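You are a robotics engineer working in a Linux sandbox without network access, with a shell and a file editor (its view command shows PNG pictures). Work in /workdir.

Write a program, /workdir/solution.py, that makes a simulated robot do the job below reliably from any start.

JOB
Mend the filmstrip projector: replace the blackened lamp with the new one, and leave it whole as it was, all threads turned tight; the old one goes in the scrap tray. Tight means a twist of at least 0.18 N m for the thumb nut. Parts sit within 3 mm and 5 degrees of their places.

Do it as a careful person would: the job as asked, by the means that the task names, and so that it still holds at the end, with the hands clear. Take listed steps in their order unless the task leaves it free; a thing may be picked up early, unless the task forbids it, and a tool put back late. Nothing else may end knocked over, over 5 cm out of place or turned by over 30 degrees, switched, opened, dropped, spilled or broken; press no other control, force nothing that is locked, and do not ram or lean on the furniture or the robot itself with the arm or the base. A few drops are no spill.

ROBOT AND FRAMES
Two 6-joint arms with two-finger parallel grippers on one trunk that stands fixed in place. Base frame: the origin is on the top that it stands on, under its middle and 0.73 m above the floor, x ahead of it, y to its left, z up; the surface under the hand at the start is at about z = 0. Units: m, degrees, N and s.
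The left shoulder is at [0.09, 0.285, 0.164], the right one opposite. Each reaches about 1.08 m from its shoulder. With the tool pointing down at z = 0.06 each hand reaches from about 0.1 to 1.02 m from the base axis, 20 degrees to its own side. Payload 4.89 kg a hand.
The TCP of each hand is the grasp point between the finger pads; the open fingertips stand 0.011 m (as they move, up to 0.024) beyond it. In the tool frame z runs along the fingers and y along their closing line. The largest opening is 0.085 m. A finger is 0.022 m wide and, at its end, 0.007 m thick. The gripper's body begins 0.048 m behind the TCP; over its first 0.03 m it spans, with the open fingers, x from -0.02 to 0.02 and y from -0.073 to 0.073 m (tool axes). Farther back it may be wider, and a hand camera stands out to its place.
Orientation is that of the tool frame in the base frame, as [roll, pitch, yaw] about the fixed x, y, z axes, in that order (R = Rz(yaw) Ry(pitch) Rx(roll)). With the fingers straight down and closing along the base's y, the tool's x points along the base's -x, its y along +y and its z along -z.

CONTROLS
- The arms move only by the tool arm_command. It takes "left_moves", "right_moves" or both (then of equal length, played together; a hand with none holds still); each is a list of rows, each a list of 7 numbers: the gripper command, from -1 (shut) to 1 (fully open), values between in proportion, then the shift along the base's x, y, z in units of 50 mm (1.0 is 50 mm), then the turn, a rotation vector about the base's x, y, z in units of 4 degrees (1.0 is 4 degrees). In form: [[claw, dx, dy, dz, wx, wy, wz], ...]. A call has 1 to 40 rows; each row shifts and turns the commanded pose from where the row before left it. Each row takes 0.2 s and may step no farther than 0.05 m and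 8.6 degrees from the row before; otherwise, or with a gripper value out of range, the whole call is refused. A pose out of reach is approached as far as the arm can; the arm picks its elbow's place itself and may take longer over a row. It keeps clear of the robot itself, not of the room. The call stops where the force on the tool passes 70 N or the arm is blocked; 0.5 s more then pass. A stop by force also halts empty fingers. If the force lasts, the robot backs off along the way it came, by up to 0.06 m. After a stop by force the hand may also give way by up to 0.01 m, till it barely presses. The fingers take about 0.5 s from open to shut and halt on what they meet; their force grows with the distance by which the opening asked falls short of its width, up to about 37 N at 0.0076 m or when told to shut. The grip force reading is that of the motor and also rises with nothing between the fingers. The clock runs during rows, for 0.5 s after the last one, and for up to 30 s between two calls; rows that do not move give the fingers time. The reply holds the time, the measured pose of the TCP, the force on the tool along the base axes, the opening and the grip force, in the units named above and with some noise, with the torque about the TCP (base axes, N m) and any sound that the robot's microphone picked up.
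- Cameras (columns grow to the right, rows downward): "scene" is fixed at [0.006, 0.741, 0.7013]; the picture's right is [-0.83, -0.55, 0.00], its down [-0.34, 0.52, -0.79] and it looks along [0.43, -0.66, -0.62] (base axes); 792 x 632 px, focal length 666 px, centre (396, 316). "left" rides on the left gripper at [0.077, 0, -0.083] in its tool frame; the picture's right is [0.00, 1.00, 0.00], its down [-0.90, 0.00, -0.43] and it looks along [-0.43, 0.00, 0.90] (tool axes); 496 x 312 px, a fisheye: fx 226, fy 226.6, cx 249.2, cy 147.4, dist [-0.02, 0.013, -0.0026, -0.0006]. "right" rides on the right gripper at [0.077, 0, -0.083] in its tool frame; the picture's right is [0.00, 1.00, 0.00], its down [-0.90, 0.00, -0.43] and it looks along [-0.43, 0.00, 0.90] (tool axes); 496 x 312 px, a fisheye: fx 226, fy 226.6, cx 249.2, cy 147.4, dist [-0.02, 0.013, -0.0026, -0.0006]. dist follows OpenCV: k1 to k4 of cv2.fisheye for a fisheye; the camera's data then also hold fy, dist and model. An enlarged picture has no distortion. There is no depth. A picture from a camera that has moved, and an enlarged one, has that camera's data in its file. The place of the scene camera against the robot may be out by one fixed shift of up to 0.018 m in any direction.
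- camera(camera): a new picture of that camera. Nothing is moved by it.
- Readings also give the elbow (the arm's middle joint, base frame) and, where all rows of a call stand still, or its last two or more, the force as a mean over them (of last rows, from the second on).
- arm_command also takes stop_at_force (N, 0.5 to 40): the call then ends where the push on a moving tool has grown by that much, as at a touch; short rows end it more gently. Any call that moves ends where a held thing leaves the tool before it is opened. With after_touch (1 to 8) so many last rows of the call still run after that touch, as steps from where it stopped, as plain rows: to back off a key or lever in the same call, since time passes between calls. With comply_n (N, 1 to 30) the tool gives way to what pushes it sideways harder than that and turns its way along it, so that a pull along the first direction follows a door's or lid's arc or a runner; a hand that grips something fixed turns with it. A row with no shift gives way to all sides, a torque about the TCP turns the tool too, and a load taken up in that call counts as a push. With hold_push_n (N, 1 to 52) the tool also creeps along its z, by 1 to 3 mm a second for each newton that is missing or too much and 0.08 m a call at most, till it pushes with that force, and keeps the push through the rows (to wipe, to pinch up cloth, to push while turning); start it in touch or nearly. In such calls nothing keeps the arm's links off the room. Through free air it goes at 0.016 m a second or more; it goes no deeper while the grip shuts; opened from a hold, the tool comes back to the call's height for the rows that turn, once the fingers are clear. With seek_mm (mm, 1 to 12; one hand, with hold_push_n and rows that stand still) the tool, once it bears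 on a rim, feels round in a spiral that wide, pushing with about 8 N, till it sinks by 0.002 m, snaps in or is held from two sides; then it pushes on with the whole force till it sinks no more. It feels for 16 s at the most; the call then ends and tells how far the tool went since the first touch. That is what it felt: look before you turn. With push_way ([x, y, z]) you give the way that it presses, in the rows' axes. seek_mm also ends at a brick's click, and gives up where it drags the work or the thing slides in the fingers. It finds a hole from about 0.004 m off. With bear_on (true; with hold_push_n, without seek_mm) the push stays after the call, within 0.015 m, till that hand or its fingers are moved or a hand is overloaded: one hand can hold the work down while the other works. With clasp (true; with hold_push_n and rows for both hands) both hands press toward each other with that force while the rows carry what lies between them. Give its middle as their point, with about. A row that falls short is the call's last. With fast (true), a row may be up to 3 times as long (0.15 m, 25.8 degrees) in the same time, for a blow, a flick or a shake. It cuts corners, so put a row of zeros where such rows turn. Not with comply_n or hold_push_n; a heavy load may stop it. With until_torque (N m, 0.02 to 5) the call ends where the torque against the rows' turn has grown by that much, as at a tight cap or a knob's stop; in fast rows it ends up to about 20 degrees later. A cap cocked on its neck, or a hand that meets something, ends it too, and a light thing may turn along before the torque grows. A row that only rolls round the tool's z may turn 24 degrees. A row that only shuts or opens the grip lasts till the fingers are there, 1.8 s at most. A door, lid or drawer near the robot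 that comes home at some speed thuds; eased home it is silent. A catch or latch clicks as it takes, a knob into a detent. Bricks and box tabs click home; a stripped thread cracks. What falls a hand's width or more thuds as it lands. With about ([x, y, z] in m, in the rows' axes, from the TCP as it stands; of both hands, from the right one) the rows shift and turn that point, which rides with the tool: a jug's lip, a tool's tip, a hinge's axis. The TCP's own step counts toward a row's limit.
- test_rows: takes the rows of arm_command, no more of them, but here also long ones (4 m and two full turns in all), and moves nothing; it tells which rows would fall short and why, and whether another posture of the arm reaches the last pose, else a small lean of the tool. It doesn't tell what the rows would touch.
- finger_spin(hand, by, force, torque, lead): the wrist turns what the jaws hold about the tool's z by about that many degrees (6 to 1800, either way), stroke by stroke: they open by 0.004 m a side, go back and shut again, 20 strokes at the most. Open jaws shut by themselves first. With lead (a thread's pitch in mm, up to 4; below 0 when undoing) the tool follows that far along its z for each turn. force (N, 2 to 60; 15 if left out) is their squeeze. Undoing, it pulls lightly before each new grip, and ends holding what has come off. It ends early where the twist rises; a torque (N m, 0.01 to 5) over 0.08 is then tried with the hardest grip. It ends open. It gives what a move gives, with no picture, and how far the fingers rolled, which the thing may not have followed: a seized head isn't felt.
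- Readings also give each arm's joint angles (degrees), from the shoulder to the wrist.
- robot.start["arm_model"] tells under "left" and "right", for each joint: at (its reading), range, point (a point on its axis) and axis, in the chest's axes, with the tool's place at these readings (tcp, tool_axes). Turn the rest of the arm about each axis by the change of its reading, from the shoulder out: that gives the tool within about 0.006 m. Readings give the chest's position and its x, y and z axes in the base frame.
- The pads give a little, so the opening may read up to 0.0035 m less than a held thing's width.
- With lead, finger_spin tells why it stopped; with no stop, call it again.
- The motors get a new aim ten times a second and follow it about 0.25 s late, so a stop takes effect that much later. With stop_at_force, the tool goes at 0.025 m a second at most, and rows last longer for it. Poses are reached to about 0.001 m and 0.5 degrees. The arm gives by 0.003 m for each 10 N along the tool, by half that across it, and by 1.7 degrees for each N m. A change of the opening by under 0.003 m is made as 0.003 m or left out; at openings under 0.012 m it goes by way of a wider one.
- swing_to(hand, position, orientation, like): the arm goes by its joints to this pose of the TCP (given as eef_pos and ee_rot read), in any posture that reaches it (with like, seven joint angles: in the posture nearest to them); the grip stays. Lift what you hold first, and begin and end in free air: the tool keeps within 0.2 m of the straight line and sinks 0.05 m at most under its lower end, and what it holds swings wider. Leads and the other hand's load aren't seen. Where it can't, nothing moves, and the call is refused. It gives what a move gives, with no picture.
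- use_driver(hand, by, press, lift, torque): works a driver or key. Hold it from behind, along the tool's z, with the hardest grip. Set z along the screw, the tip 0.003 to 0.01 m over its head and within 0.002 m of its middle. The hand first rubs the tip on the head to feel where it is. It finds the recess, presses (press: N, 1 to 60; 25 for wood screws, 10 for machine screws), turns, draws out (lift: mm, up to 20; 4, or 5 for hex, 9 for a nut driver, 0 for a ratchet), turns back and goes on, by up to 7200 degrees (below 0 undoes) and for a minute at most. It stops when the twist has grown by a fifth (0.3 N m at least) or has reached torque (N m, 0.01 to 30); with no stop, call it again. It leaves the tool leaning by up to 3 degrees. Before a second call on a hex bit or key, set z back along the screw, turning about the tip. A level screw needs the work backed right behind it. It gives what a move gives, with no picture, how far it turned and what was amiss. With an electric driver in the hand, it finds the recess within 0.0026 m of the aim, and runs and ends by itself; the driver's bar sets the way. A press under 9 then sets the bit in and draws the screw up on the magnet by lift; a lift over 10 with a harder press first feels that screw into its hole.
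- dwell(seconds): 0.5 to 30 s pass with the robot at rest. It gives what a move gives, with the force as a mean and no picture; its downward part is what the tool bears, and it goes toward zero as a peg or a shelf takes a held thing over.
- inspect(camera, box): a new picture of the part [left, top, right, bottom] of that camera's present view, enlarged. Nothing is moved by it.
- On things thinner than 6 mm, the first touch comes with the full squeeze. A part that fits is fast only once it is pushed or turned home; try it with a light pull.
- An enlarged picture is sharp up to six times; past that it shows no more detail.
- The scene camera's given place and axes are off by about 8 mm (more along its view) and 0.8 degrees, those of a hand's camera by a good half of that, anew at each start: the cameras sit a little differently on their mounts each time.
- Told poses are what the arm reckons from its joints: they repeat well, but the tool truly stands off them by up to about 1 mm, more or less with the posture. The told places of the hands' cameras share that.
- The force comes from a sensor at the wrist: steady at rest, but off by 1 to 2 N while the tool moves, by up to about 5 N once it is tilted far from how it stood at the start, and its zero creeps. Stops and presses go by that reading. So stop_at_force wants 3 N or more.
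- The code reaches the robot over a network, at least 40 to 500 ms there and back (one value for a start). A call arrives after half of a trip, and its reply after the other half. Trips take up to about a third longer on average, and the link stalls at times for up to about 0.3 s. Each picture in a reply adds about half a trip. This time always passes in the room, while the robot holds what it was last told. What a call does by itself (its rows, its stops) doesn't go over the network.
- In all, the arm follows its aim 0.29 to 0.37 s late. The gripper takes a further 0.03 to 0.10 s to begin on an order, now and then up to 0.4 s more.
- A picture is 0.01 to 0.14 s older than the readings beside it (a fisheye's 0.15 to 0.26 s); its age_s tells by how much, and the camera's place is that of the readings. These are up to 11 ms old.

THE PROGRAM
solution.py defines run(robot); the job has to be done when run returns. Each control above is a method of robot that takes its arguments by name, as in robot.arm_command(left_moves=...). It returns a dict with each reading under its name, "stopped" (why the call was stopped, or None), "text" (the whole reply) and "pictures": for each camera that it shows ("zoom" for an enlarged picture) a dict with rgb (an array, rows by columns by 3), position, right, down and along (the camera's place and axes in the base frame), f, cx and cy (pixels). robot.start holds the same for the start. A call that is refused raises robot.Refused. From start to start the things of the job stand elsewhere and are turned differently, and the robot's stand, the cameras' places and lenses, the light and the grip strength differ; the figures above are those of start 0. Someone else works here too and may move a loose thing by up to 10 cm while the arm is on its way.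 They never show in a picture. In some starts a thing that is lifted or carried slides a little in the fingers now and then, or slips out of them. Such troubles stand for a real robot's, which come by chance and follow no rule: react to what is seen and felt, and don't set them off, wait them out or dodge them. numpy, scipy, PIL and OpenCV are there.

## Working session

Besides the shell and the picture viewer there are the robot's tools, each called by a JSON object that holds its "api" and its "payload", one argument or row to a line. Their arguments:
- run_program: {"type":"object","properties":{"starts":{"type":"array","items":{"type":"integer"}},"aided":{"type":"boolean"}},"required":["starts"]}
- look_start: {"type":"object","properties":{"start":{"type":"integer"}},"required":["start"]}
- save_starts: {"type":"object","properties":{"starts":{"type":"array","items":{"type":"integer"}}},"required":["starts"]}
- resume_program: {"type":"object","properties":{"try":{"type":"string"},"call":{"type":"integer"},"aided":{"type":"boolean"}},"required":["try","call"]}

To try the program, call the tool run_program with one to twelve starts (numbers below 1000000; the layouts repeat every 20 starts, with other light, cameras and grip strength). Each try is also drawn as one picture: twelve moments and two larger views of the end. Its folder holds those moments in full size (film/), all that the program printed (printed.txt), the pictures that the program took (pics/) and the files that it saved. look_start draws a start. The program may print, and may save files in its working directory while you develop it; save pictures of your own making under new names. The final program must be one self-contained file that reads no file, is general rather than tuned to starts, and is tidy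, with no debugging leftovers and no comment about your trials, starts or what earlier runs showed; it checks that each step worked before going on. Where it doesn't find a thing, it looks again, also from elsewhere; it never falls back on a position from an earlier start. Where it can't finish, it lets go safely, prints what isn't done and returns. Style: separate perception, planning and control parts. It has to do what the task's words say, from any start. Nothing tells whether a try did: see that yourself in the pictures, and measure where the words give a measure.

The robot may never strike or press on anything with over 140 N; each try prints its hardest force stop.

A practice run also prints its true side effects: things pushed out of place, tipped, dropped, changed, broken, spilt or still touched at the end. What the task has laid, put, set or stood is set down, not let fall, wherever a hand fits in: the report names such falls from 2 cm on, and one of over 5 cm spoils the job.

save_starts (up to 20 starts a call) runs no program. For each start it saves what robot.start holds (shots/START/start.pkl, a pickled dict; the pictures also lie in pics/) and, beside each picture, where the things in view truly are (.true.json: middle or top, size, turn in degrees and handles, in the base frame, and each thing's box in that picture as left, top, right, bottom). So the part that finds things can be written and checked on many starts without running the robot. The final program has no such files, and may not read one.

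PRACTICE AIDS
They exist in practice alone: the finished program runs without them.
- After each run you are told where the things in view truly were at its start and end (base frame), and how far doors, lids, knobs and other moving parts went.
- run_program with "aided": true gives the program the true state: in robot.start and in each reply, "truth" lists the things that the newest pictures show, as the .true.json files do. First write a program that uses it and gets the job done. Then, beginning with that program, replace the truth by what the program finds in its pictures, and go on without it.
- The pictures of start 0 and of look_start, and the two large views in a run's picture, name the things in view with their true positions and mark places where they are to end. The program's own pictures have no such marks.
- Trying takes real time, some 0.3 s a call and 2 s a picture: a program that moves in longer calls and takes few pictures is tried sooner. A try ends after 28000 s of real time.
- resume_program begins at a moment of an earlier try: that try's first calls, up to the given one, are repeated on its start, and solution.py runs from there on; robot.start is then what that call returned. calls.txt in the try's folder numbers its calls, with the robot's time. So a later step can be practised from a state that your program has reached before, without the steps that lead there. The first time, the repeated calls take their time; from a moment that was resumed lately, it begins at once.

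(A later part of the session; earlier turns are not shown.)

View /workdir/pics/m0.png

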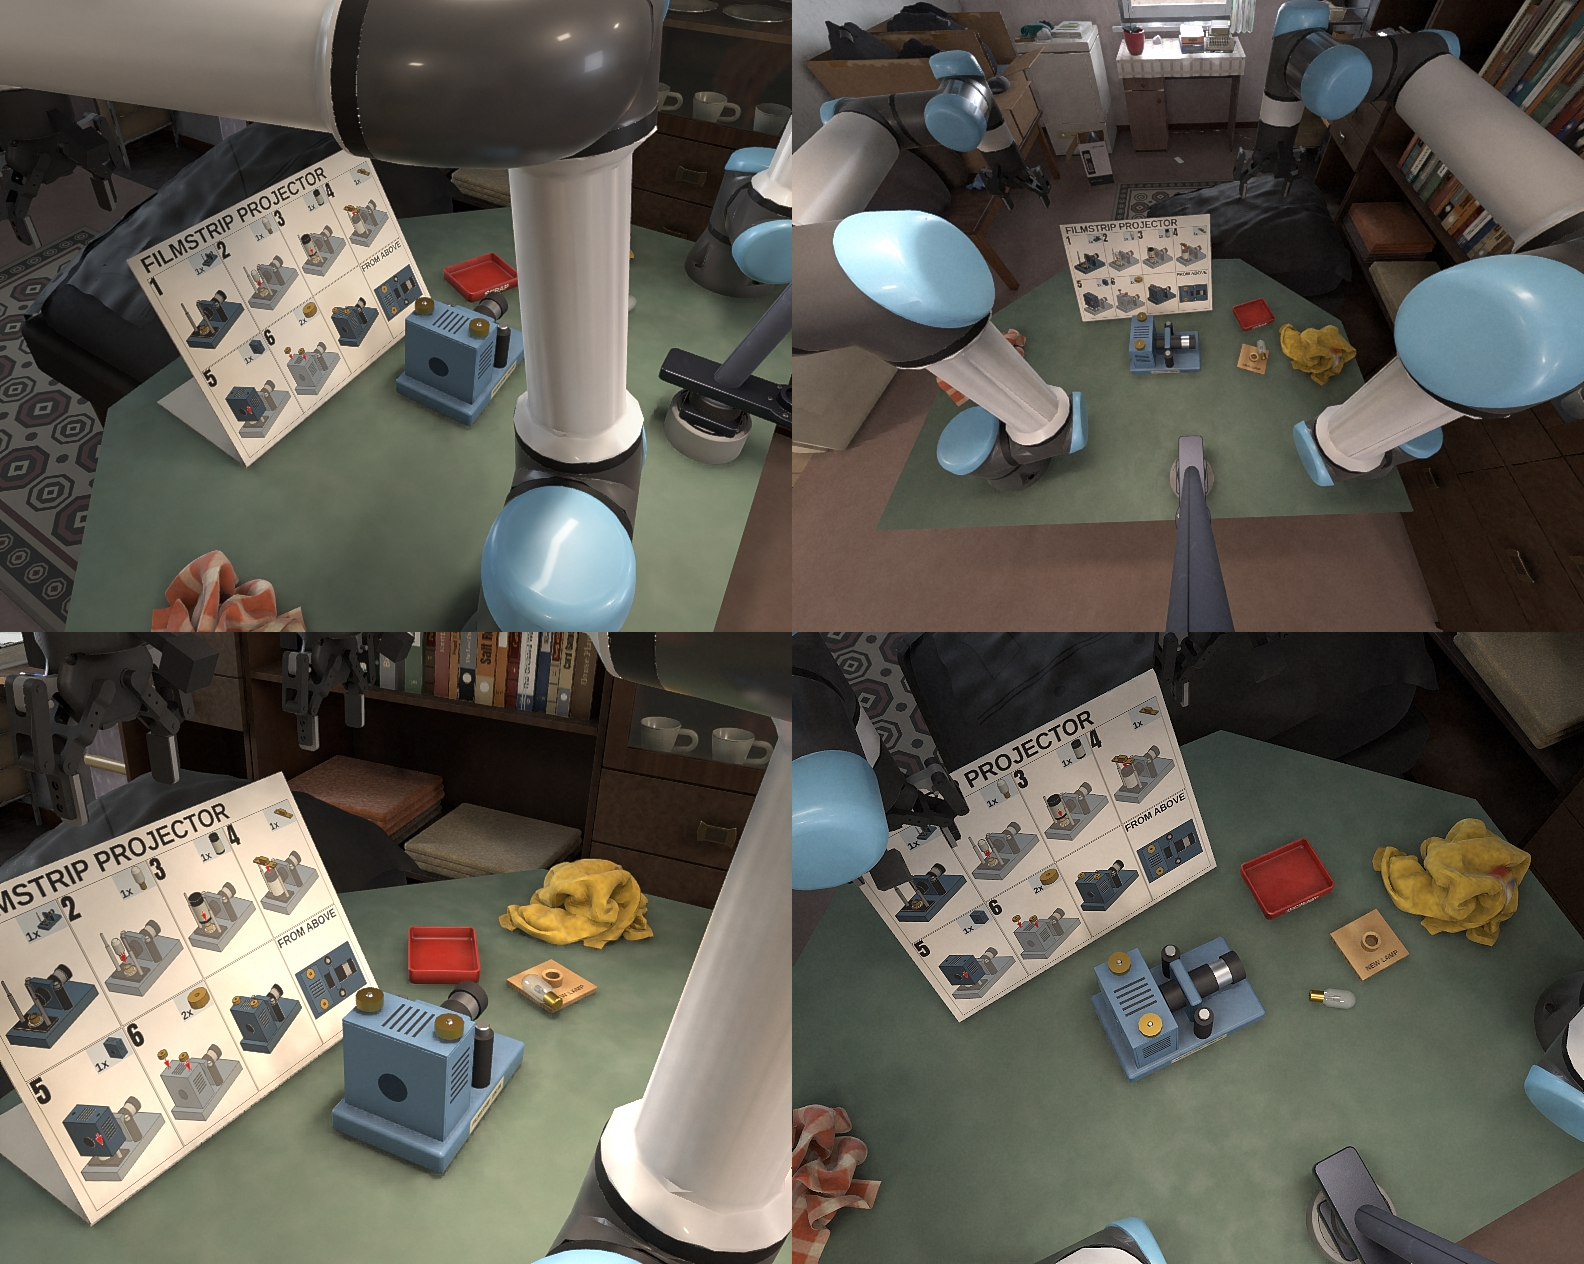

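View /workdir/pics/m1.png

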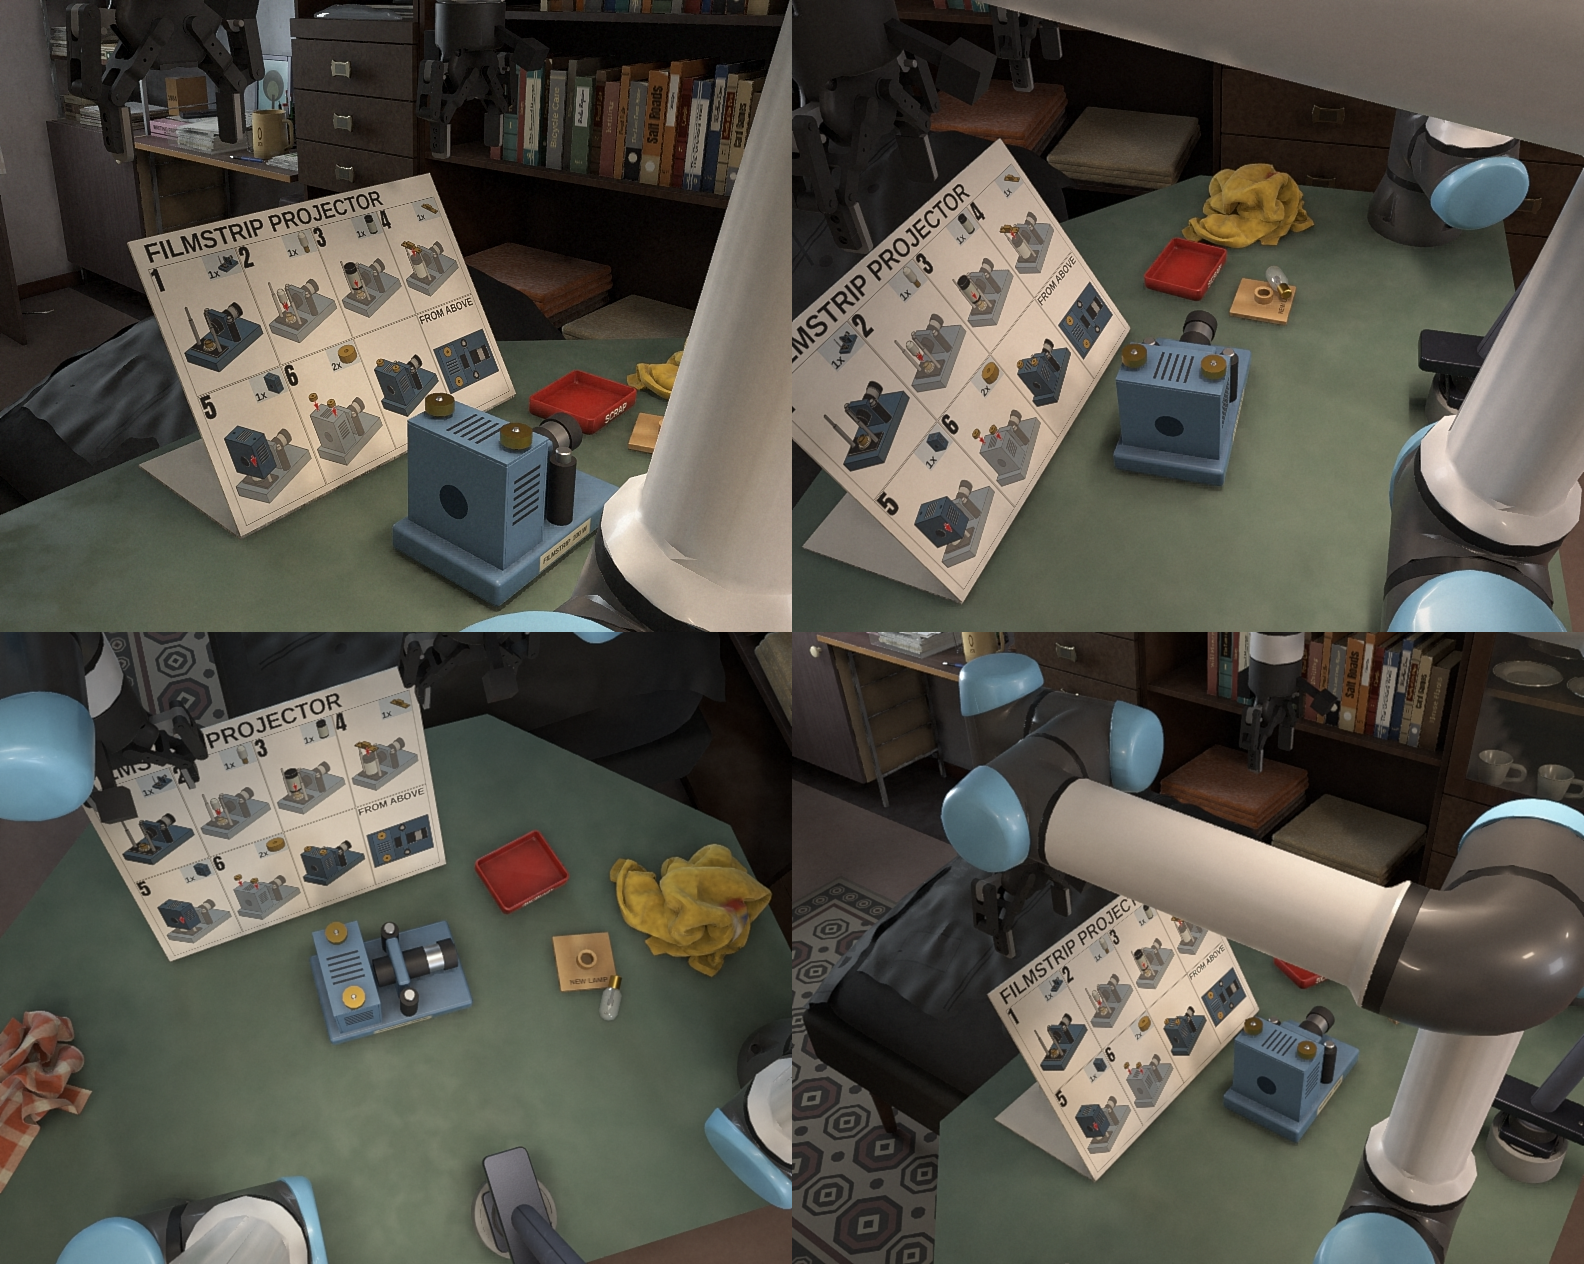

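```bash
cd /workdir && cat > solution.py <<'EOF'
import numpy as np
def run(robot):
    for box in ([0,130,400,600],[0,190,200,400],[130,160,330,370],[220,130,400,330],[20,400,200,600],[130,360,310,540],[220,300,400,480],[480,300,620,410],[320,320,540,550]):
        r=robot.inspect(camera='scene',box=box)
        print(r['text'], {k:(v.shape if k=='rgb' else v) for k,v in r['pictures']['zoom'].items()})
EOF
```

```text
(no output)
```

{"api": "run_program", "payload": {
  "starts": [2],
  "aided": true
}}

```text
start 2: the program ran to its end; ended at 2 s after 9 calls; force stops 0; side effects: none; picture: runs/002_start2/film.png
truly, at the start (base frame, m): filmstrip projector middle [0.33, 0.065, 0.075], turned -90.0 degrees; lamp hood middle [0.33, 0.12, 0.082], turned -90.0 degrees; new lamp middle [0.292, -0.143, 0.023], turned 153.0 degrees; thumb nut middle [0.288, 0.12, 0.141], turned -90.0 degrees; thumb nut middle [0.372, 0.12, 0.141], turned -90.0 degrees; scrap tray top [0.44, -0.173, 0.004], turned -61.0 degrees; projector leaflet middle [0.576, 0.149, 0.133], turned -98.0 degrees; scrap tray middle [0.44, -0.173, 0.011], turned -61.0 degrees; lamp holder middle [0.294, -0.185, 0.011], turned -113.0 degrees
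truly, at the end (base frame, m): filmstrip projector middle [0.33, 0.065, 0.075], turned -90.0 degrees; lamp hood middle [0.33, 0.12, 0.082], turned -90.0 degrees; new lamp middle [0.292, -0.143, 0.023], turned 153.0 degrees; thumb nut middle [0.288, 0.12, 0.141], turned -90.0 degrees; thumb nut middle [0.372, 0.12, 0.141], turned -90.0 degrees; scrap tray top [0.44, -0.173, 0.004], turned -61.0 degrees; projector leaflet middle [0.576, 0.149, 0.133], turned -98.0 degrees; scrap tray middle [0.44, -0.173, 0.011], turned -61.0 degrees; lamp holder middle [0.294, -0.185, 0.011], turned -113.0 degrees
: 1167.5, 'cx': 532.5, 'cy': 250.1, 'age_s': 0.048, 'rgb': (632, 792, 3)}
3.01 times; it has an f, cx and cy of its own {'position': array([0.0276, 0.6951, 0.6233]), 'right': array([-0.8679, -0.4967,  0.    ]), 'down': array([-0.2615,  0.457 , -0.8501]), 'along': array([ 0.4222, -0.7379, -0.5266]), 'f': 2612.9, 'cx': 1191.8, 'cy': 379.2, 'age_s': 0.094, 'rgb': (632, 792, 3)}
3.01 times; it has an f, cx and cy of its own {'position': array([0.0276, 0.6951, 0.6233]), 'right': array([-0.8679, -0.4967,  0.    ]), 'down': array([-0.2615,  0.457 , -0.8501]), 'along': array([ 0.4222, -0.7379, -0.5266]), 'f': 2612.9, 'cx': 895.6, 'cy': 469.5, 'age_s': 0.054, 'rgb': (632, 792, 3)}
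3.16 times; it has an f, cx and cy of its own {'position': array([0.0276, 0.6951, 0.6233]), 'right': array([-0.8679, -0.4967,  0.    ]), 'down': array([-0.2615,  0.457 , -0.8501]), 'along': array([ 0.4222, -0.7379, -0.5266]), 'f': 2743.5, 'cx': 667.8, 'cy': 587.8, 'age_s': 0.09, 'rgb': (632, 792, 3)}
3.16 times; it has an f, cx and cy of its own {'position': array([0.0276, 0.6951, 0.6233]), 'right': array([-0.8679, -0.4967,  0.    ]), 'down': array([-0.2615,  0.457 , -0.8501]), 'along': array([ 0.4222, -0.7379, -0.5266]), 'f': 2743.5, 'cx': 1251.4, 'cy': -265.4, 'age_s': 0.059, 'rgb': (632, 792, 3)}
3.51 times; it has an f, cx and cy of its own {'position': array([0.0276, 0.6951, 0.6233]), 'right': array([-0.8679, -0.4967,  0.    ]), 'down': array([-0.2615,  0.457 , -0.8501]), 'along': array([ 0.4222, -0.7379, -0.5266]), 'f': 3048.4, 'cx': 1014.0, 'cy': -154.5, 'age_s': 0.095, 'rgb': (632, 792, 3)}
3.51 times; it has an f, cx and cy of its own {'position': array([0.0276, 0.6951, 0.6233]), 'right': array([-0.8679, -0.4967,  0.    ]), 'down': array([-0.2615,  0.457 , -0.8501]), 'along': array([ 0.4222, -0.7379, -0.5266]), 'f': 3048.4, 'cx': 698.0, 'cy': 56.2, 'age_s': 0.075, 'rgb': (632, 792, 3)}
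5.66 times; it has an f, cx and cy of its own {'position': array([0.0276, 0.6951, 0.6233]), 'right': array([-0.8679, -0.4967,  0.    ]), 'down': array([-0.2615,  0.457 , -0.8501]), 'along': array([ 0.4222, -0.7379, -0.5266]), 'f': 4911.5, 'cx': -475.2, 'cy': 95.4, 'age_s': 0.054, 'rgb': (632, 792, 3)}
2.75 times; it has an f, cx and cy of its own {'position': array([0.0276, 0.6951, 0.6233]), 'right': array([-0.8679, -0.4967,  0.    ]), 'down': array([-0.2615,  0.457 , -0.8501]), 'along': array([ 0.4222, -0.7379, -0.5266]), 'f': 2385.7, 'cx': 302.6, 'cy': -11.0, 'age_s': 0.09, 'rgb': (632, 792, 3)}
```

```bash
cd /workdir && ls -R runs/002_start2 | head -60; cat runs/002_start2/calls.txt; python3 -c "
import cv2,glob,numpy as np
fs=sorted(glob.glob('runs/002_start2/pics/*zoom*.png'));print(fs)
ims=[cv2.imread(f) for f in fs]
cv2.imwrite('pics/a.png',np.vstack([np.hstack(ims[1:3]),np.hstack(ims[3:5])]))
cv2.imwrite('pics/b.png',np.vstack([np.hstack(ims[5:7]),np.hstack(ims[7:9])]))
"
```

```text
runs/002_start2:
calls.txt
film
film.png
pics
printed.txt
solution.py

runs/002_start2/film:
00_0s.png
01_0s.png
02_0s.png
03_0s.png
04_0s.png
05_0s.png
06_2s.png
07_2s.png
08_2s.png
09_2s.png
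10_2s.png
11_2s.png

runs/002_start2/pics:
000_left.json
000_left.png
000_right.json
000_right.png
000_scene.json
000_scene.png
001_zoom.json
001_zoom.png
002_zoom.json
002_zoom.png
003_zoom.json
003_zoom.png
004_zoom.json
004_zoom.png
005_zoom.json
005_zoom.png
006_zoom.json
006_zoom.png
007_zoom.json
007_zoom.png
008_zoom.json
008_zoom.png
009_zoom.json
009_zoom.png
1 0.1 s inspect
2 0.3 s inspect
3 0.4 s inspect
4 0.6 s inspect
5 0.8 s inspect
6 0.9 s inspect
7 1.1 s inspect
8 1.3 s inspect
9 1.5 s inspect
['runs/002_start2/pics/001_zoom.png', 'runs/002_start2/pics/002_zoom.png', 'runs/002_start2/pics/003_zoom.png', 'runs/002_start2/pics/004_zoom.png', 'runs/002_start2/pics/005_zoom.png', 'runs/002_start2/pics/006_zoom.png', 'runs/002_start2/pics/007_zoom.png', 'runs/002_start2/pics/008_zoom.png', 'runs/002_start2/pics/009_zoom.png']
```

View /workdir/pics/a.png

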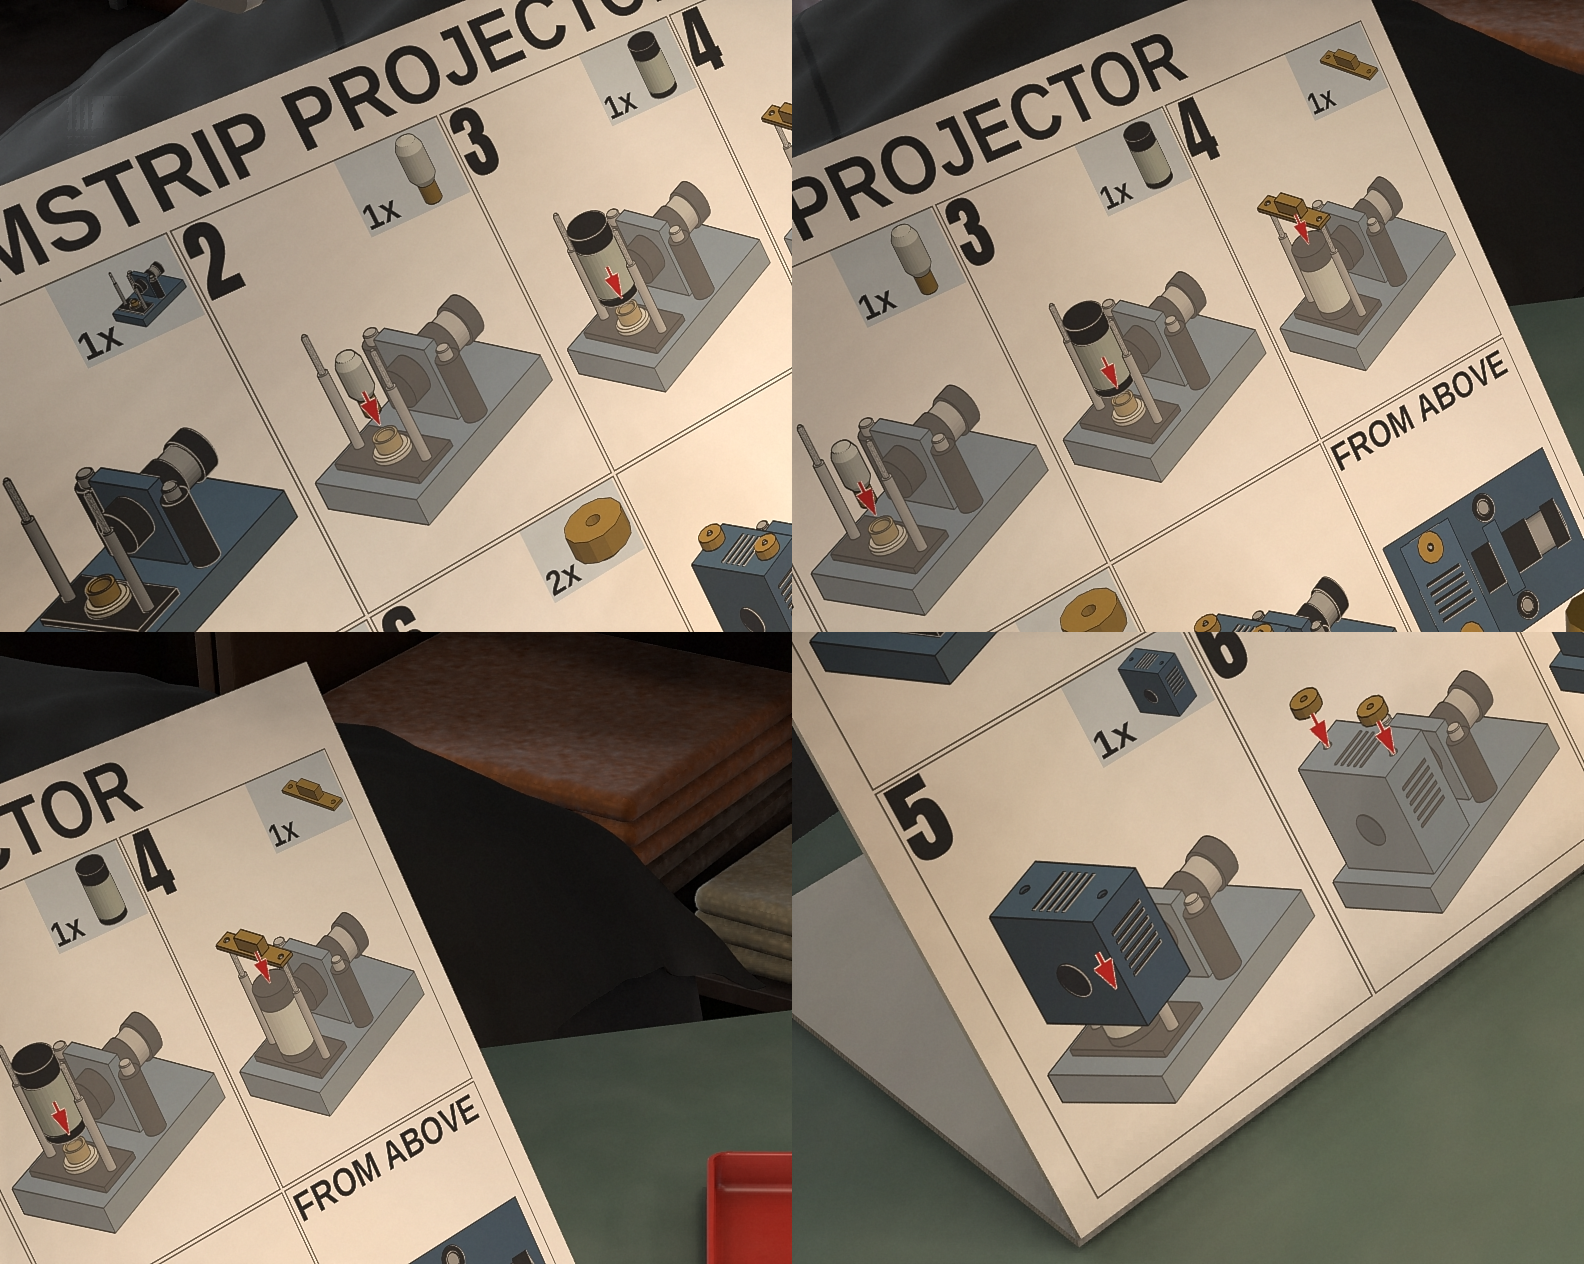

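View /workdir/pics/b.png

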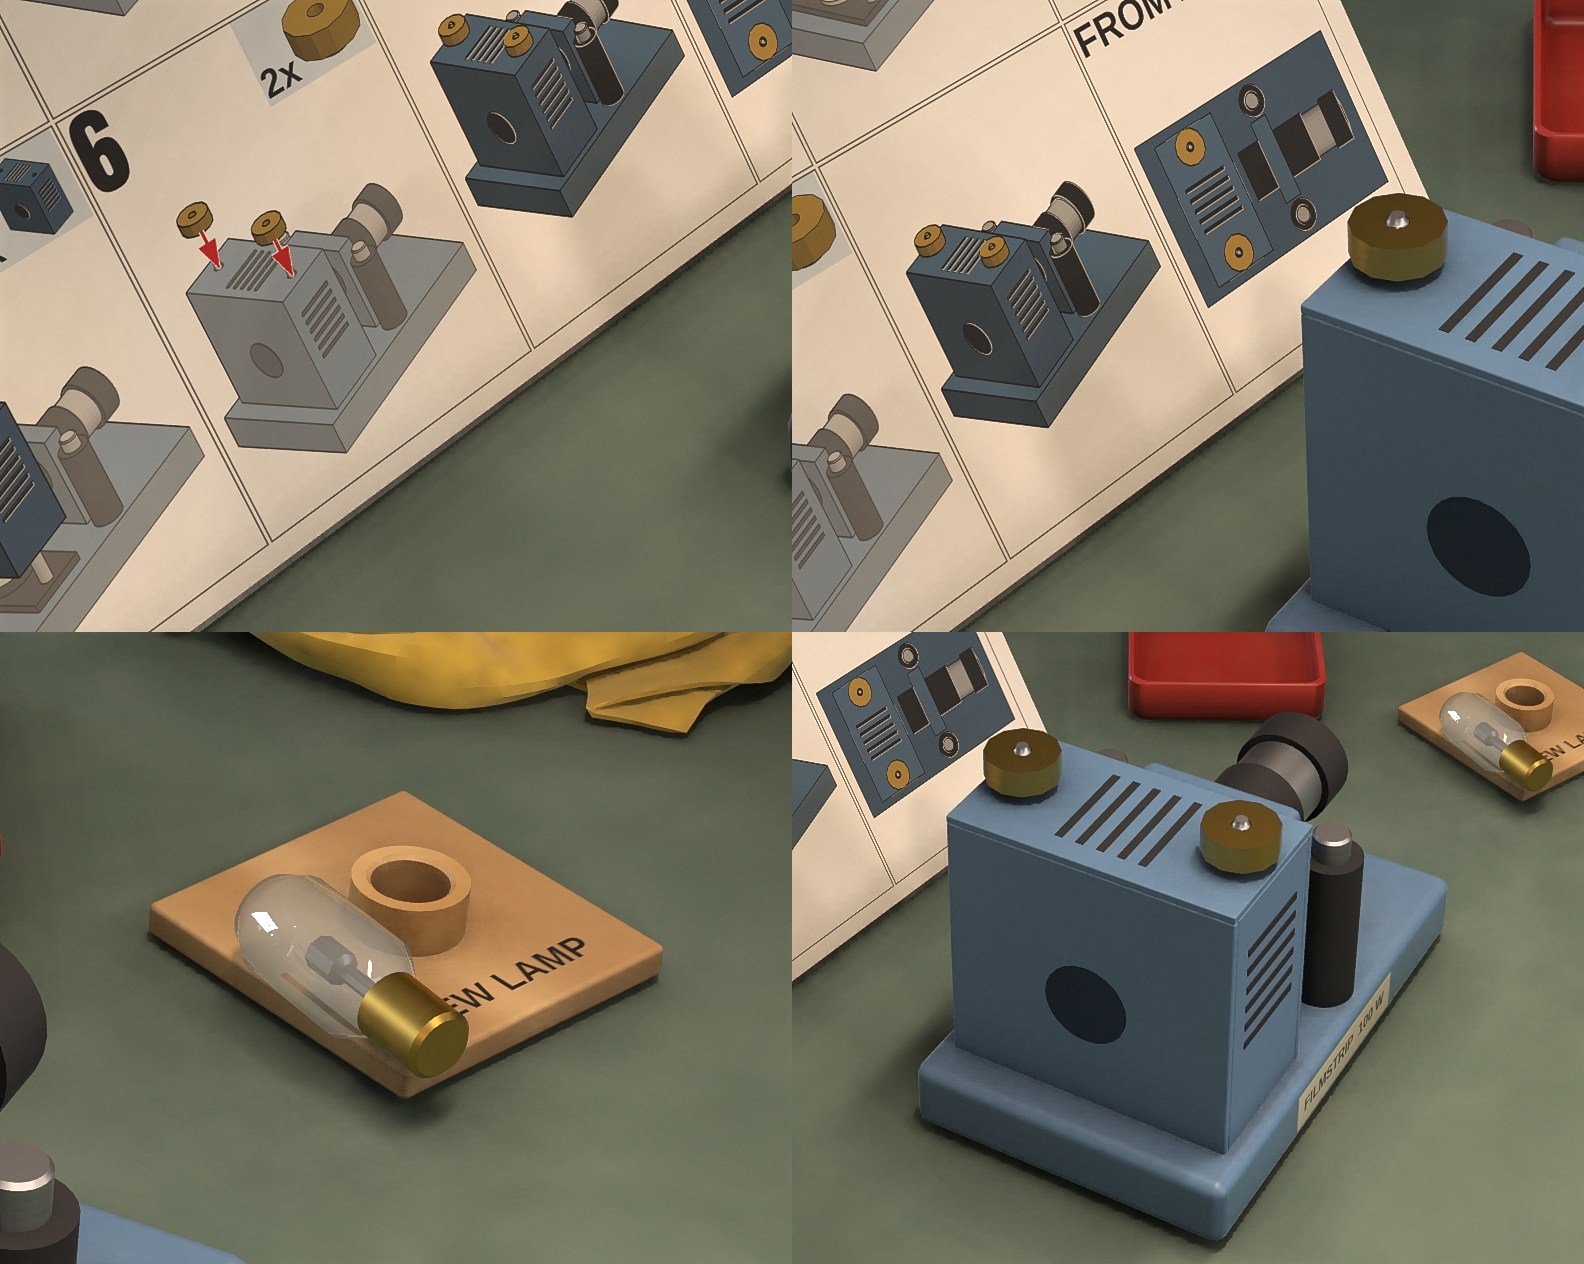

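```bash
mkdir -p /workdir/dev && cd /workdir && cat > dev/lib0.py <<'EOF'
import numpy as np, pickle, time
from scipy.spatial.transform import Rotation as Rot
np.set_printoptions(precision=4, suppress=True, linewidth=200)
def down(yaw):
    return Rot.from_euler('xyz',[180,0,180+yaw],degrees=True)
class X:
    def __init__(s, robot):
        s.r=robot; s.last=dict(robot.start); s.grip={'left':1.0,'right':1.0}; s.n=0; s.log=[]
    def call(s,name,quiet=False,**k):
        t=time.time()
        r=getattr(s.r,name)(**k); s.n+=1
        s.last.update({a:b for a,b in r.items()})
        if not quiet:
            hs=[h for h in('left','right') if h+'_moves' in k or k.get('hand')==h] or ['left','right']
            extra=[l for l in r['text'].split('\n') if not l.startswith(('left_','right_','chest','time:'))]
            for h in hs:
                if h+'_eef_pos' in r: print(s.n,name,'t',r.get('time'),h,r[h+'_eef_pos'],r[h+'_ee_rot'],'F',r[h+'_contact_force'],'T',r[h+'_torque'],'w',r[h+'_grip_width'],r[h+'_finger_force'],'pics',list(r.get('pictures',{})))
            if extra or r.get('stopped'): print('    ',r.get('stopped'),extra)
        return r
    def pose(s,h):
        return np.array(s.last[h+'_eef_pos']),Rot.from_euler('xyz',s.last[h+'_ee_rot'],degrees=True)
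    def move(s,h,p=None,R=None,g=None,step=0.04,d=None,hold=0,**k):
        p0,R0=s.pose(h)
        if g is not None: s.grip[h]=g
        dp=np.zeros(3) if p is None else np.array(p)-p0
        if d is not None: dp=np.array(d,float)
        dw=np.zeros(3) if R is None else (R*R0.inv()).as_rotvec(degrees=True)
        n=max(1,int(np.ceil(max(np.linalg.norm(dp)/step,np.linalg.norm(dw)/8))))
        rows=[[s.grip[h],*(dp/n/0.05),*(dw/n/4)]]*n+[[s.grip[h],0,0,0,0,0,0]]*hold
        return s.call('arm_command',**{h+'_moves':[list(map(float,r)) for r in rows]},**k)
    def jaw(s,h,w,n=1):
        s.grip[h]=float(np.clip(w/0.085*2-1,-1,1))
        return s.call('arm_command',**{h+'_moves':[[s.grip[h],0,0,0,0,0,0]]*n})
    def truth(s,r=None):
        for t in (r or s.last).get('truth',[]) if isinstance((r or s.last).get('truth'),list) else [(r or s.last).get('truth')]:
            print('   T',{k:v for k,v in t.items() if k!='box'} if isinstance(t,dict) else t)
    def cam(s,c,box=None):
        r=s.call('camera',quiet=True,camera=c) if box is None else s.call('inspect',quiet=True,camera=c,box=box)
        print(s.n,'pic',c,box)
        return r
EOF
cat > dev/e1.py <<'EOF'
def run(robot):
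    x=X(robot)
    print(type(robot.start['truth'])); x.truth()
    h='left'
    x.move(h,[0.33,0.12,0.30],down(0))
    x.cam(h); x.cam(h,[170,20,330,180])
    x.move(h,[0.288,0.12,0.18],down(0),g=0.1)
    x.cam(h); x.cam(h,[190,100,310,220])
    x.move(h,[0.288,0.12,0.149],down(0),step=0.01)
    x.cam(h,[150,120,350,280])
    r=x.call('finger_spin',hand=h,by=-360,force=30,lead=-1.0); print(r['text']); 
    x.truth(x.cam('scene',[320,320,540,550]))
    r=x.call('finger_spin',hand=h,by=-1800,force=30,lead=-1.0); print(r['text']); 
    x.truth(x.cam('scene',[320,320,540,550]))
EOF
cat dev/lib0.py dev/e1.py > solution.py
```

```text
(no output)
```

{"api": "run_program", "payload": {
  "starts": [2],
  "aided": true
}}

```text
start 2: the program ran to its end; ended at 110 s after 12 calls; force stops 0; side effects: none; picture: runs/003_start2/film.png
truly, at the start (base frame, m): filmstrip projector middle [0.33, 0.065, 0.075], turned -90.0 degrees; lamp hood middle [0.33, 0.12, 0.082], turned -90.0 degrees; new lamp middle [0.292, -0.143, 0.023], turned 153.0 degrees; thumb nut middle [0.288, 0.12, 0.141], turned -90.0 degrees; thumb nut middle [0.372, 0.12, 0.141], turned -90.0 degrees; scrap tray top [0.44, -0.173, 0.004], turned -61.0 degrees; projector leaflet middle [0.576, 0.149, 0.133], turned -98.0 degrees; scrap tray middle [0.44, -0.173, 0.011], turned -61.0 degrees; lamp holder middle [0.294, -0.185, 0.011], turned -113.0 degrees
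truly, at the end (base frame, m): filmstrip projector middle [0.33, 0.065, 0.075], turned -90.0 degrees; lamp hood middle [0.33, 0.12, 0.082], turned -90.0 degrees; new lamp middle [0.292, -0.143, 0.023], turned 153.0 degrees; thumb nut middle [0.288, 0.12, 0.144], turned 29.0 degrees; thumb nut middle [0.372, 0.12, 0.141], turned -90.0 degrees; scrap tray top [0.44, -0.173, 0.004], turned -61.0 degrees; projector leaflet middle [0.576, 0.149, 0.133], turned -98.0 degrees; scrap tray middle [0.44, -0.173, 0.011], turned -61.0 degrees; lamp holder middle [0.294, -0.185, 0.011], turned -113.0 degrees
, 0.022], 'yaw': -61.0, 'tilt': 0, 'foot_top_z': [0.0, 0.022]}
   T {'name': 'lamp holder', 'centre': [0.294, -0.185, 0.011], 'size': [0.08, 0.08, 0.022], 'yaw': -113.0, 'tilt': 0, 'foot_top_z': [0.0, 0.022]}
11 finger_spin t 109.8 left [0.2879, 0.1196, 0.1612] [-179.9, -0.3, -60.4] F [0.1, -0.2, 0.3] T [0.03, 0.0, 0.0] w 0.0403 0.1 pics []
     None ['fingers rolled: -840.0', 'strokes: 6']
time: 109.8
left_eef_pos: [0.2879, 0.1196, 0.1612]
left_ee_rot: [-179.9, -0.3, -60.4]
left_contact_force: [0.1, -0.2, 0.3]
left_mean force: [0.09, -0.39, 0.37]
left_torque: [0.03, 0.0, 0.0]
left_grip_width: 0.0403
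left_finger_force: 0.1
left_joint angles: [32.0, -13.6, 0.0, 130.0, 116.7, 90.0, 151.6]
left_elbow: [-0.029, 0.467, 0.5769]
right_eef_pos: [0.5517, -0.1002, 0.3142]
right_ee_rot: [180.0, -0.1, -180.0]
right_contact_force: [0.1, -0.4, 0.1]
right_mean force: [0.03, -0.15, 0.02]
right_torque: [0.06, 0.0, -0.01]
right_grip_width: 0.0851
right_finger_force: 0.1
right_joint angles: [19.8, 10.9, 0.0, 82.8, 93.5, 90.0, 19.8]
right_elbow: [0.133, -0.3862, 0.5809]
chest position: [-0.0002, 0.0001, 0.1639]
chest axes: [[1.0, 0.0, 0.0], [0.0, 1.0, 0.0], [0.0, 0.0, 1.0]]
fingers rolled: -840.0
strokes: 6
12 pic scene [320, 320, 540, 550]
   T {'name': 'filmstrip projector', 'centre': [0.33, 0.065, 0.075], 'size': [0.2, 0.125, 0.15], 'yaw': -90.0, 'tilt': 0, 'foot_top_z': [0.0, 0.15]}
   T {'name': 'lamp hood', 'centre': [0.33, 0.12, 0.082], 'size': [0.058, 0.11, 0.104], 'yaw': -90.0, 'tilt': 0, 'foot_top_z': [0.03, 0.134]}
   T {'name': 'new lamp', 'centre': [0.292, -0.143, 0.023], 'size': [0.025, 0.025, 0.062], 'yaw': 153.0, 'tilt': 90, 'foot_top_z': [0.01, 0.035]}
   T {'name': 'thumb nut', 'centre': [0.288, 0.12, 0.144], 'size': [0.027, 0.027, 0.014], 'yaw': 29.0, 'tilt': 0, 'foot_top_z': [0.137, 0.151]}
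   T {'name': 'thumb nut', 'centre': [0.372, 0.12, 0.141], 'size': [0.027, 0.027, 0.014], 'yaw': -90.0, 'tilt': 0, 'foot_top_z': [0.134, 0.148]}
   T {'name': 'scrap tray', 'top': [0.44, -0.173, 0.004], 'size': [0.1, 0.08], 'yaw': -61.0}
   T {'name': 'projector leaflet', 'centre': [0.576, 0.149, 0.133], 'size': [0.42, 0.193, 0.265], 'yaw': -98.0, 'tilt': 0, 'foot_top_z': [0.0, 0.265]}
   T {'name': 'scrap tray', 'centre': [0.44, -0.173, 0.011], 'size': [0.11, 0.09, 0.022], 'yaw': -61.0, 'tilt': 0, 'foot_top_z': [0.0, 0.022]}
   T {'name': 'lamp holder', 'centre': [0.294, -0.185, 0.011], 'size': [0.08, 0.08, 0.022], 'yaw': -113.0, 'tilt': 0, 'foot_top_z': [0.0, 0.022]}
```

```bash
cd /workdir && grep -v "^   T\|^left_\|^right_\|^chest" runs/003_start2/printed.txt; grep "thumb" runs/003_start2/printed.txt; cat runs/003_start2/calls.txt; ls runs/003_start2/pics
cat > dev/mont.py <<'EOF'
import cv2,sys,glob,numpy as np,os
def mont(fs,out,cols=3,W=528,H=None):
    ims=[cv2.imread(f) for f in fs]
    H=H or max(int(i.shape[0]*W/i.shape[1]) for i in ims)
    ts=[]
    for f,i in zip(fs,ims):
        s=min(W/i.shape[1],H/i.shape[0]); i=cv2.resize(i,None,fx=s,fy=s,interpolation=cv2.INTER_AREA if s<1 else cv2.INTER_CUBIC)
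        t=np.zeros((H,W,3),np.uint8); t[:i.shape[0],:i.shape[1]]=i[:H,:W]
        cv2.putText(t,os.path.basename(f)[:-4],(3,14),0,0.5,(0,255,255),1); ts.append(t)
    while len(ts)%cols: ts.append(np.zeros_like(ts[0]))
    cv2.imwrite(out,np.vstack([np.hstack(ts[i:i+cols]) for i in range(0,len(ts),cols)]))
if __name__=='__main__':
    run=sys.argv[1]; d=glob.glob(f'/workdir/runs/{run}*')[0]
    cols=int(sys.argv[2]); W=int(sys.argv[3])
    if len(sys.argv)>4: fs=sum([sorted(glob.glob(f'{d}/pics/{int(a):03d}_*.png')) if a.isdigit() else sorted(glob.glob(f'{d}/{a}')) for a in sys.argv[4:]],[])
    else: fs=[f for f in sorted(glob.glob(d+'/pics/*.png')) if '000_' not in f]
    mont(fs,'/workdir/pics/a.png',cols,W)
EOF
python3 dev/mont.py 003 3 496
```

```text
<class 'list'>
1 arm_command t 1.9 left [0.3294, 0.1195, 0.3001] [179.9, 0.1, 180.0] F [-0.1, 0.0, 0.2] T [-0.02, -0.01, 0.0] w 0.0851 0.1 pics []
     None ["left joints allow a turn about the tool's z of: [200.0, -140.0]"]
2 pic left None
3 pic left [170, 20, 330, 180]
4 arm_command t 3.8 left [0.2883, 0.1206, 0.1806] [-179.9, 0.0, 180.0] F [-0.3, -0.2, 0.5] T [0.01, -0.05, 0.01] w 0.0471 0.0 pics []
     None ["left joints allow a turn about the tool's z of: [200.0, -140.0]"]
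5 pic left None
6 pic left [190, 100, 310, 220]
7 arm_command t 6.3 left [0.2882, 0.1185, 0.1561] [-179.9, 0.1, 179.9] F [-4.4, 0.3, 21.2] T [0.15, 0.12, 0.0] w 0.0448 5.6 pics []
     None ["left joints allow a turn about the tool's z of: [200.0, -140.0]"]
8 pic left [150, 120, 350, 280]
9 finger_spin t 43.7 left [0.2877, 0.1195, 0.159] [179.9, -0.3, 179.9] F [-0.2, -0.7, 0.0] T [0.08, -0.02, -0.01] w 0.0403 0.0 pics []
     None ['fingers rolled: -360.0', 'strokes: 4']
time: 43.7
fingers rolled: -360.0
strokes: 4
10 pic scene [320, 320, 540, 550]
11 finger_spin t 109.8 left [0.2879, 0.1196, 0.1612] [-179.9, -0.3, -60.4] F [0.1, -0.2, 0.3] T [0.03, 0.0, 0.0] w 0.0403 0.1 pics []
     None ['fingers rolled: -840.0', 'strokes: 6']
time: 109.8
fingers rolled: -840.0
strokes: 6
12 pic scene [320, 320, 540, 550]
   T {'name': 'thumb nut', 'centre': [0.288, 0.12, 0.141], 'size': [0.027, 0.027, 0.014], 'yaw': -90.0, 'tilt': 0, 'foot_top_z': [0.134, 0.148]}
   T {'name': 'thumb nut', 'centre': [0.372, 0.12, 0.141], 'size': [0.027, 0.027, 0.014], 'yaw': -90.0, 'tilt': 0, 'foot_top_z': [0.134, 0.148]}
   T {'name': 'thumb nut', 'centre': [0.288, 0.12, 0.142], 'size': [0.027, 0.027, 0.014], 'yaw': -90.0, 'tilt': 0, 'foot_top_z': [0.135, 0.149]}
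   T {'name': 'thumb nut', 'centre': [0.372, 0.12, 0.141], 'size': [0.027, 0.027, 0.014], 'yaw': -90.0, 'tilt': 0, 'foot_top_z': [0.134, 0.148]}
   T {'name': 'thumb nut', 'centre': [0.288, 0.12, 0.144], 'size': [0.027, 0.027, 0.014], 'yaw': 29.0, 'tilt': 0, 'foot_top_z': [0.137, 0.151]}
   T {'name': 'thumb nut', 'centre': [0.372, 0.12, 0.141], 'size': [0.027, 0.027, 0.014], 'yaw': -90.0, 'tilt': 0, 'foot_top_z': [0.134, 0.148]}
1 1.9 s arm_command
2 2.1 s camera
3 2.2 s inspect
4 3.8 s arm_command
5 3.9 s camera
6 4.1 s inspect
7 6.3 s arm_command
8 6.4 s inspect
9 43.7 s finger_spin
10 43.8 s inspect
11 109.8 s finger_spin
12 109.9 s inspect
000_left.json
000_left.png
000_right.json
000_right.png
000_scene.json
000_scene.png
002_left.json
002_left.png
003_zoom.json
003_zoom.png
005_left.json
005_left.png
006_zoom.json
006_zoom.png
009_zoom.json
009_zoom.png
012_zoom.json
012_zoom.png
015_zoom.json
015_zoom.png
```

View /workdir/pics/a.png

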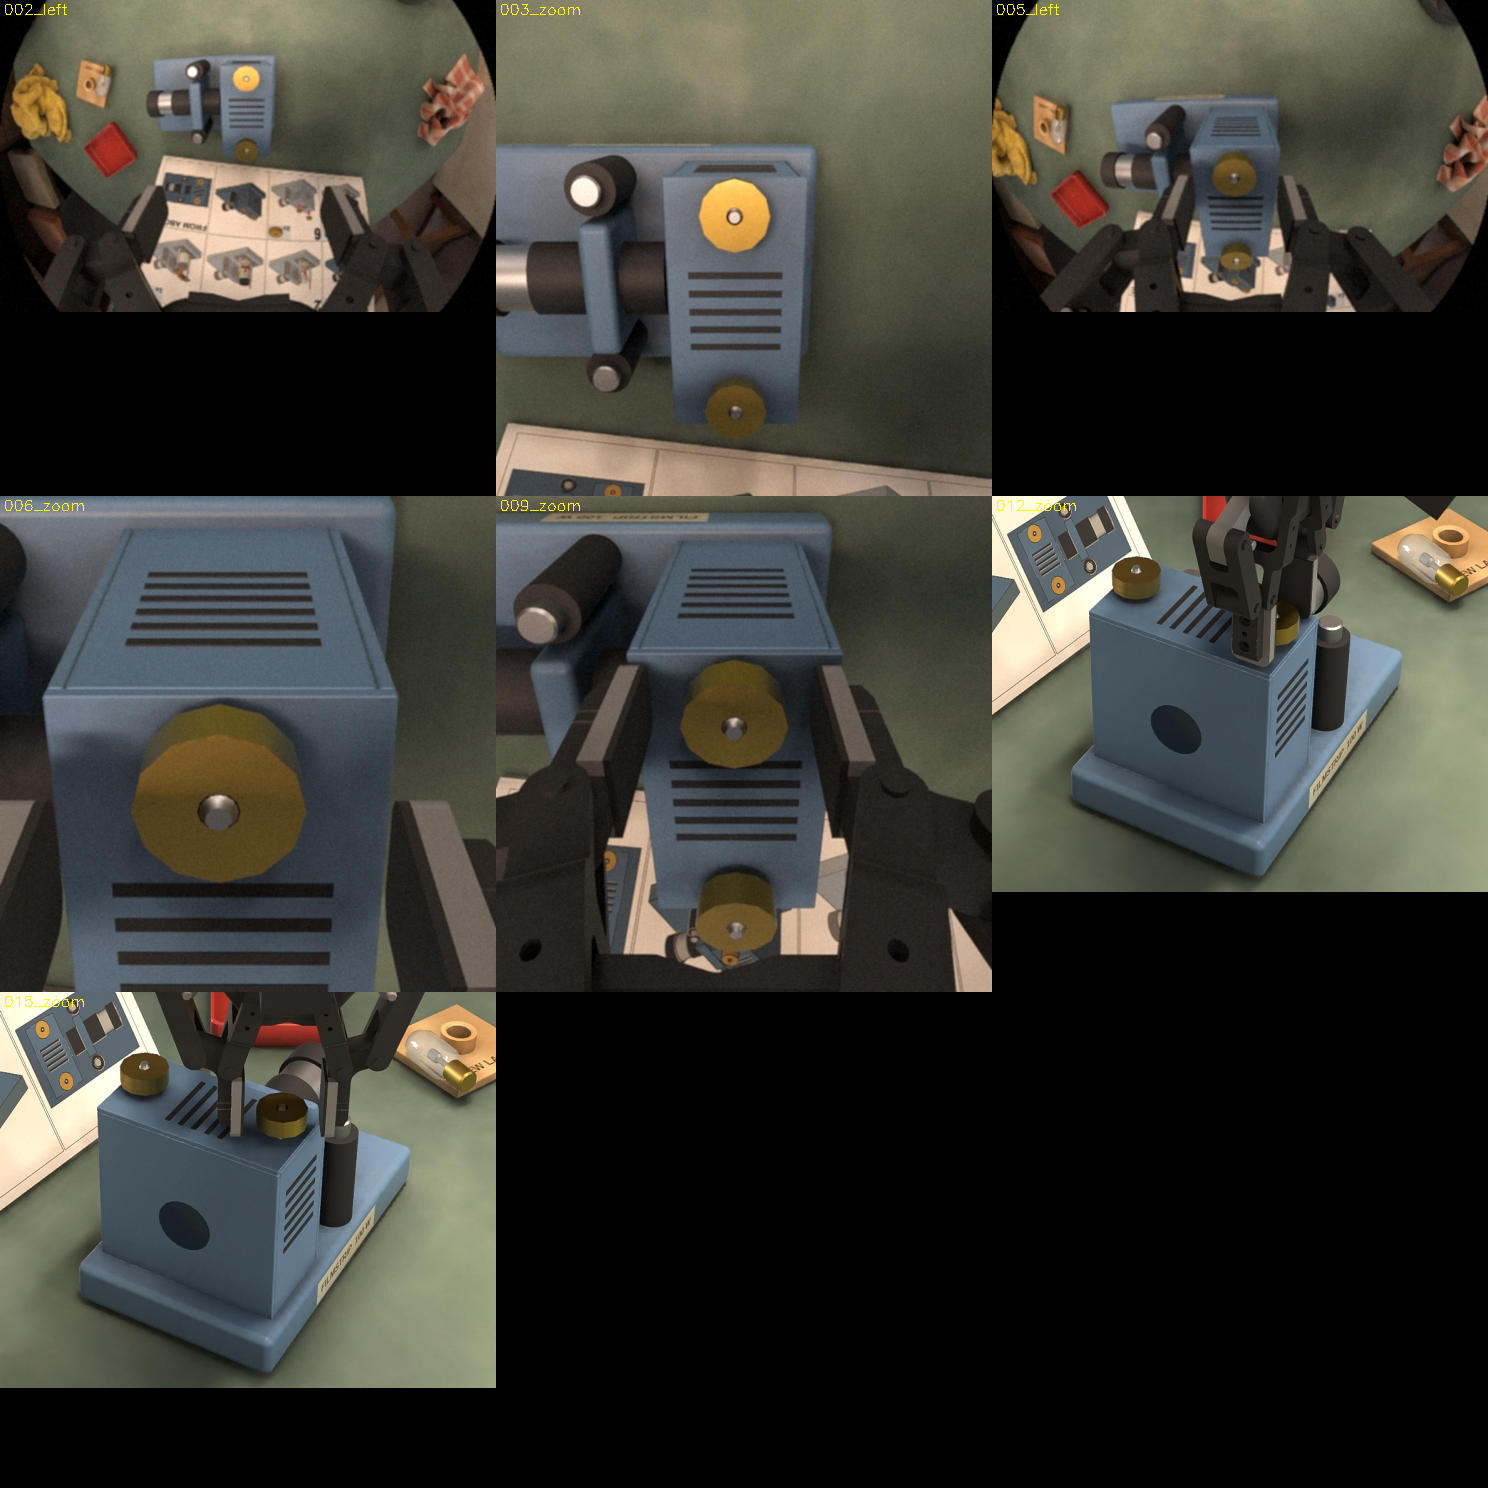

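```bash
cd /workdir && cat > dev/e2.py <<'EOF'
def nuts(x):
    r=x.call('inspect',quiet=True,camera='scene',box=[320,320,540,550])
    for t in r['truth']:
        if t['name'] in('thumb nut',): print('   T',t['centre'],t['yaw'],t['tilt'],t['foot_top_z'])
def run(robot):
    x=X(robot)
    h='left'
    for i in range(6):
        r=x.call('finger_spin',hand=h,by=-720,force=30,lead=-1.0)
        nuts(x)
        if r[h+'_grip_width']<0.03: break
EOF
cat dev/lib0.py dev/e2.py > solution.py
```

```text
(no output)
```

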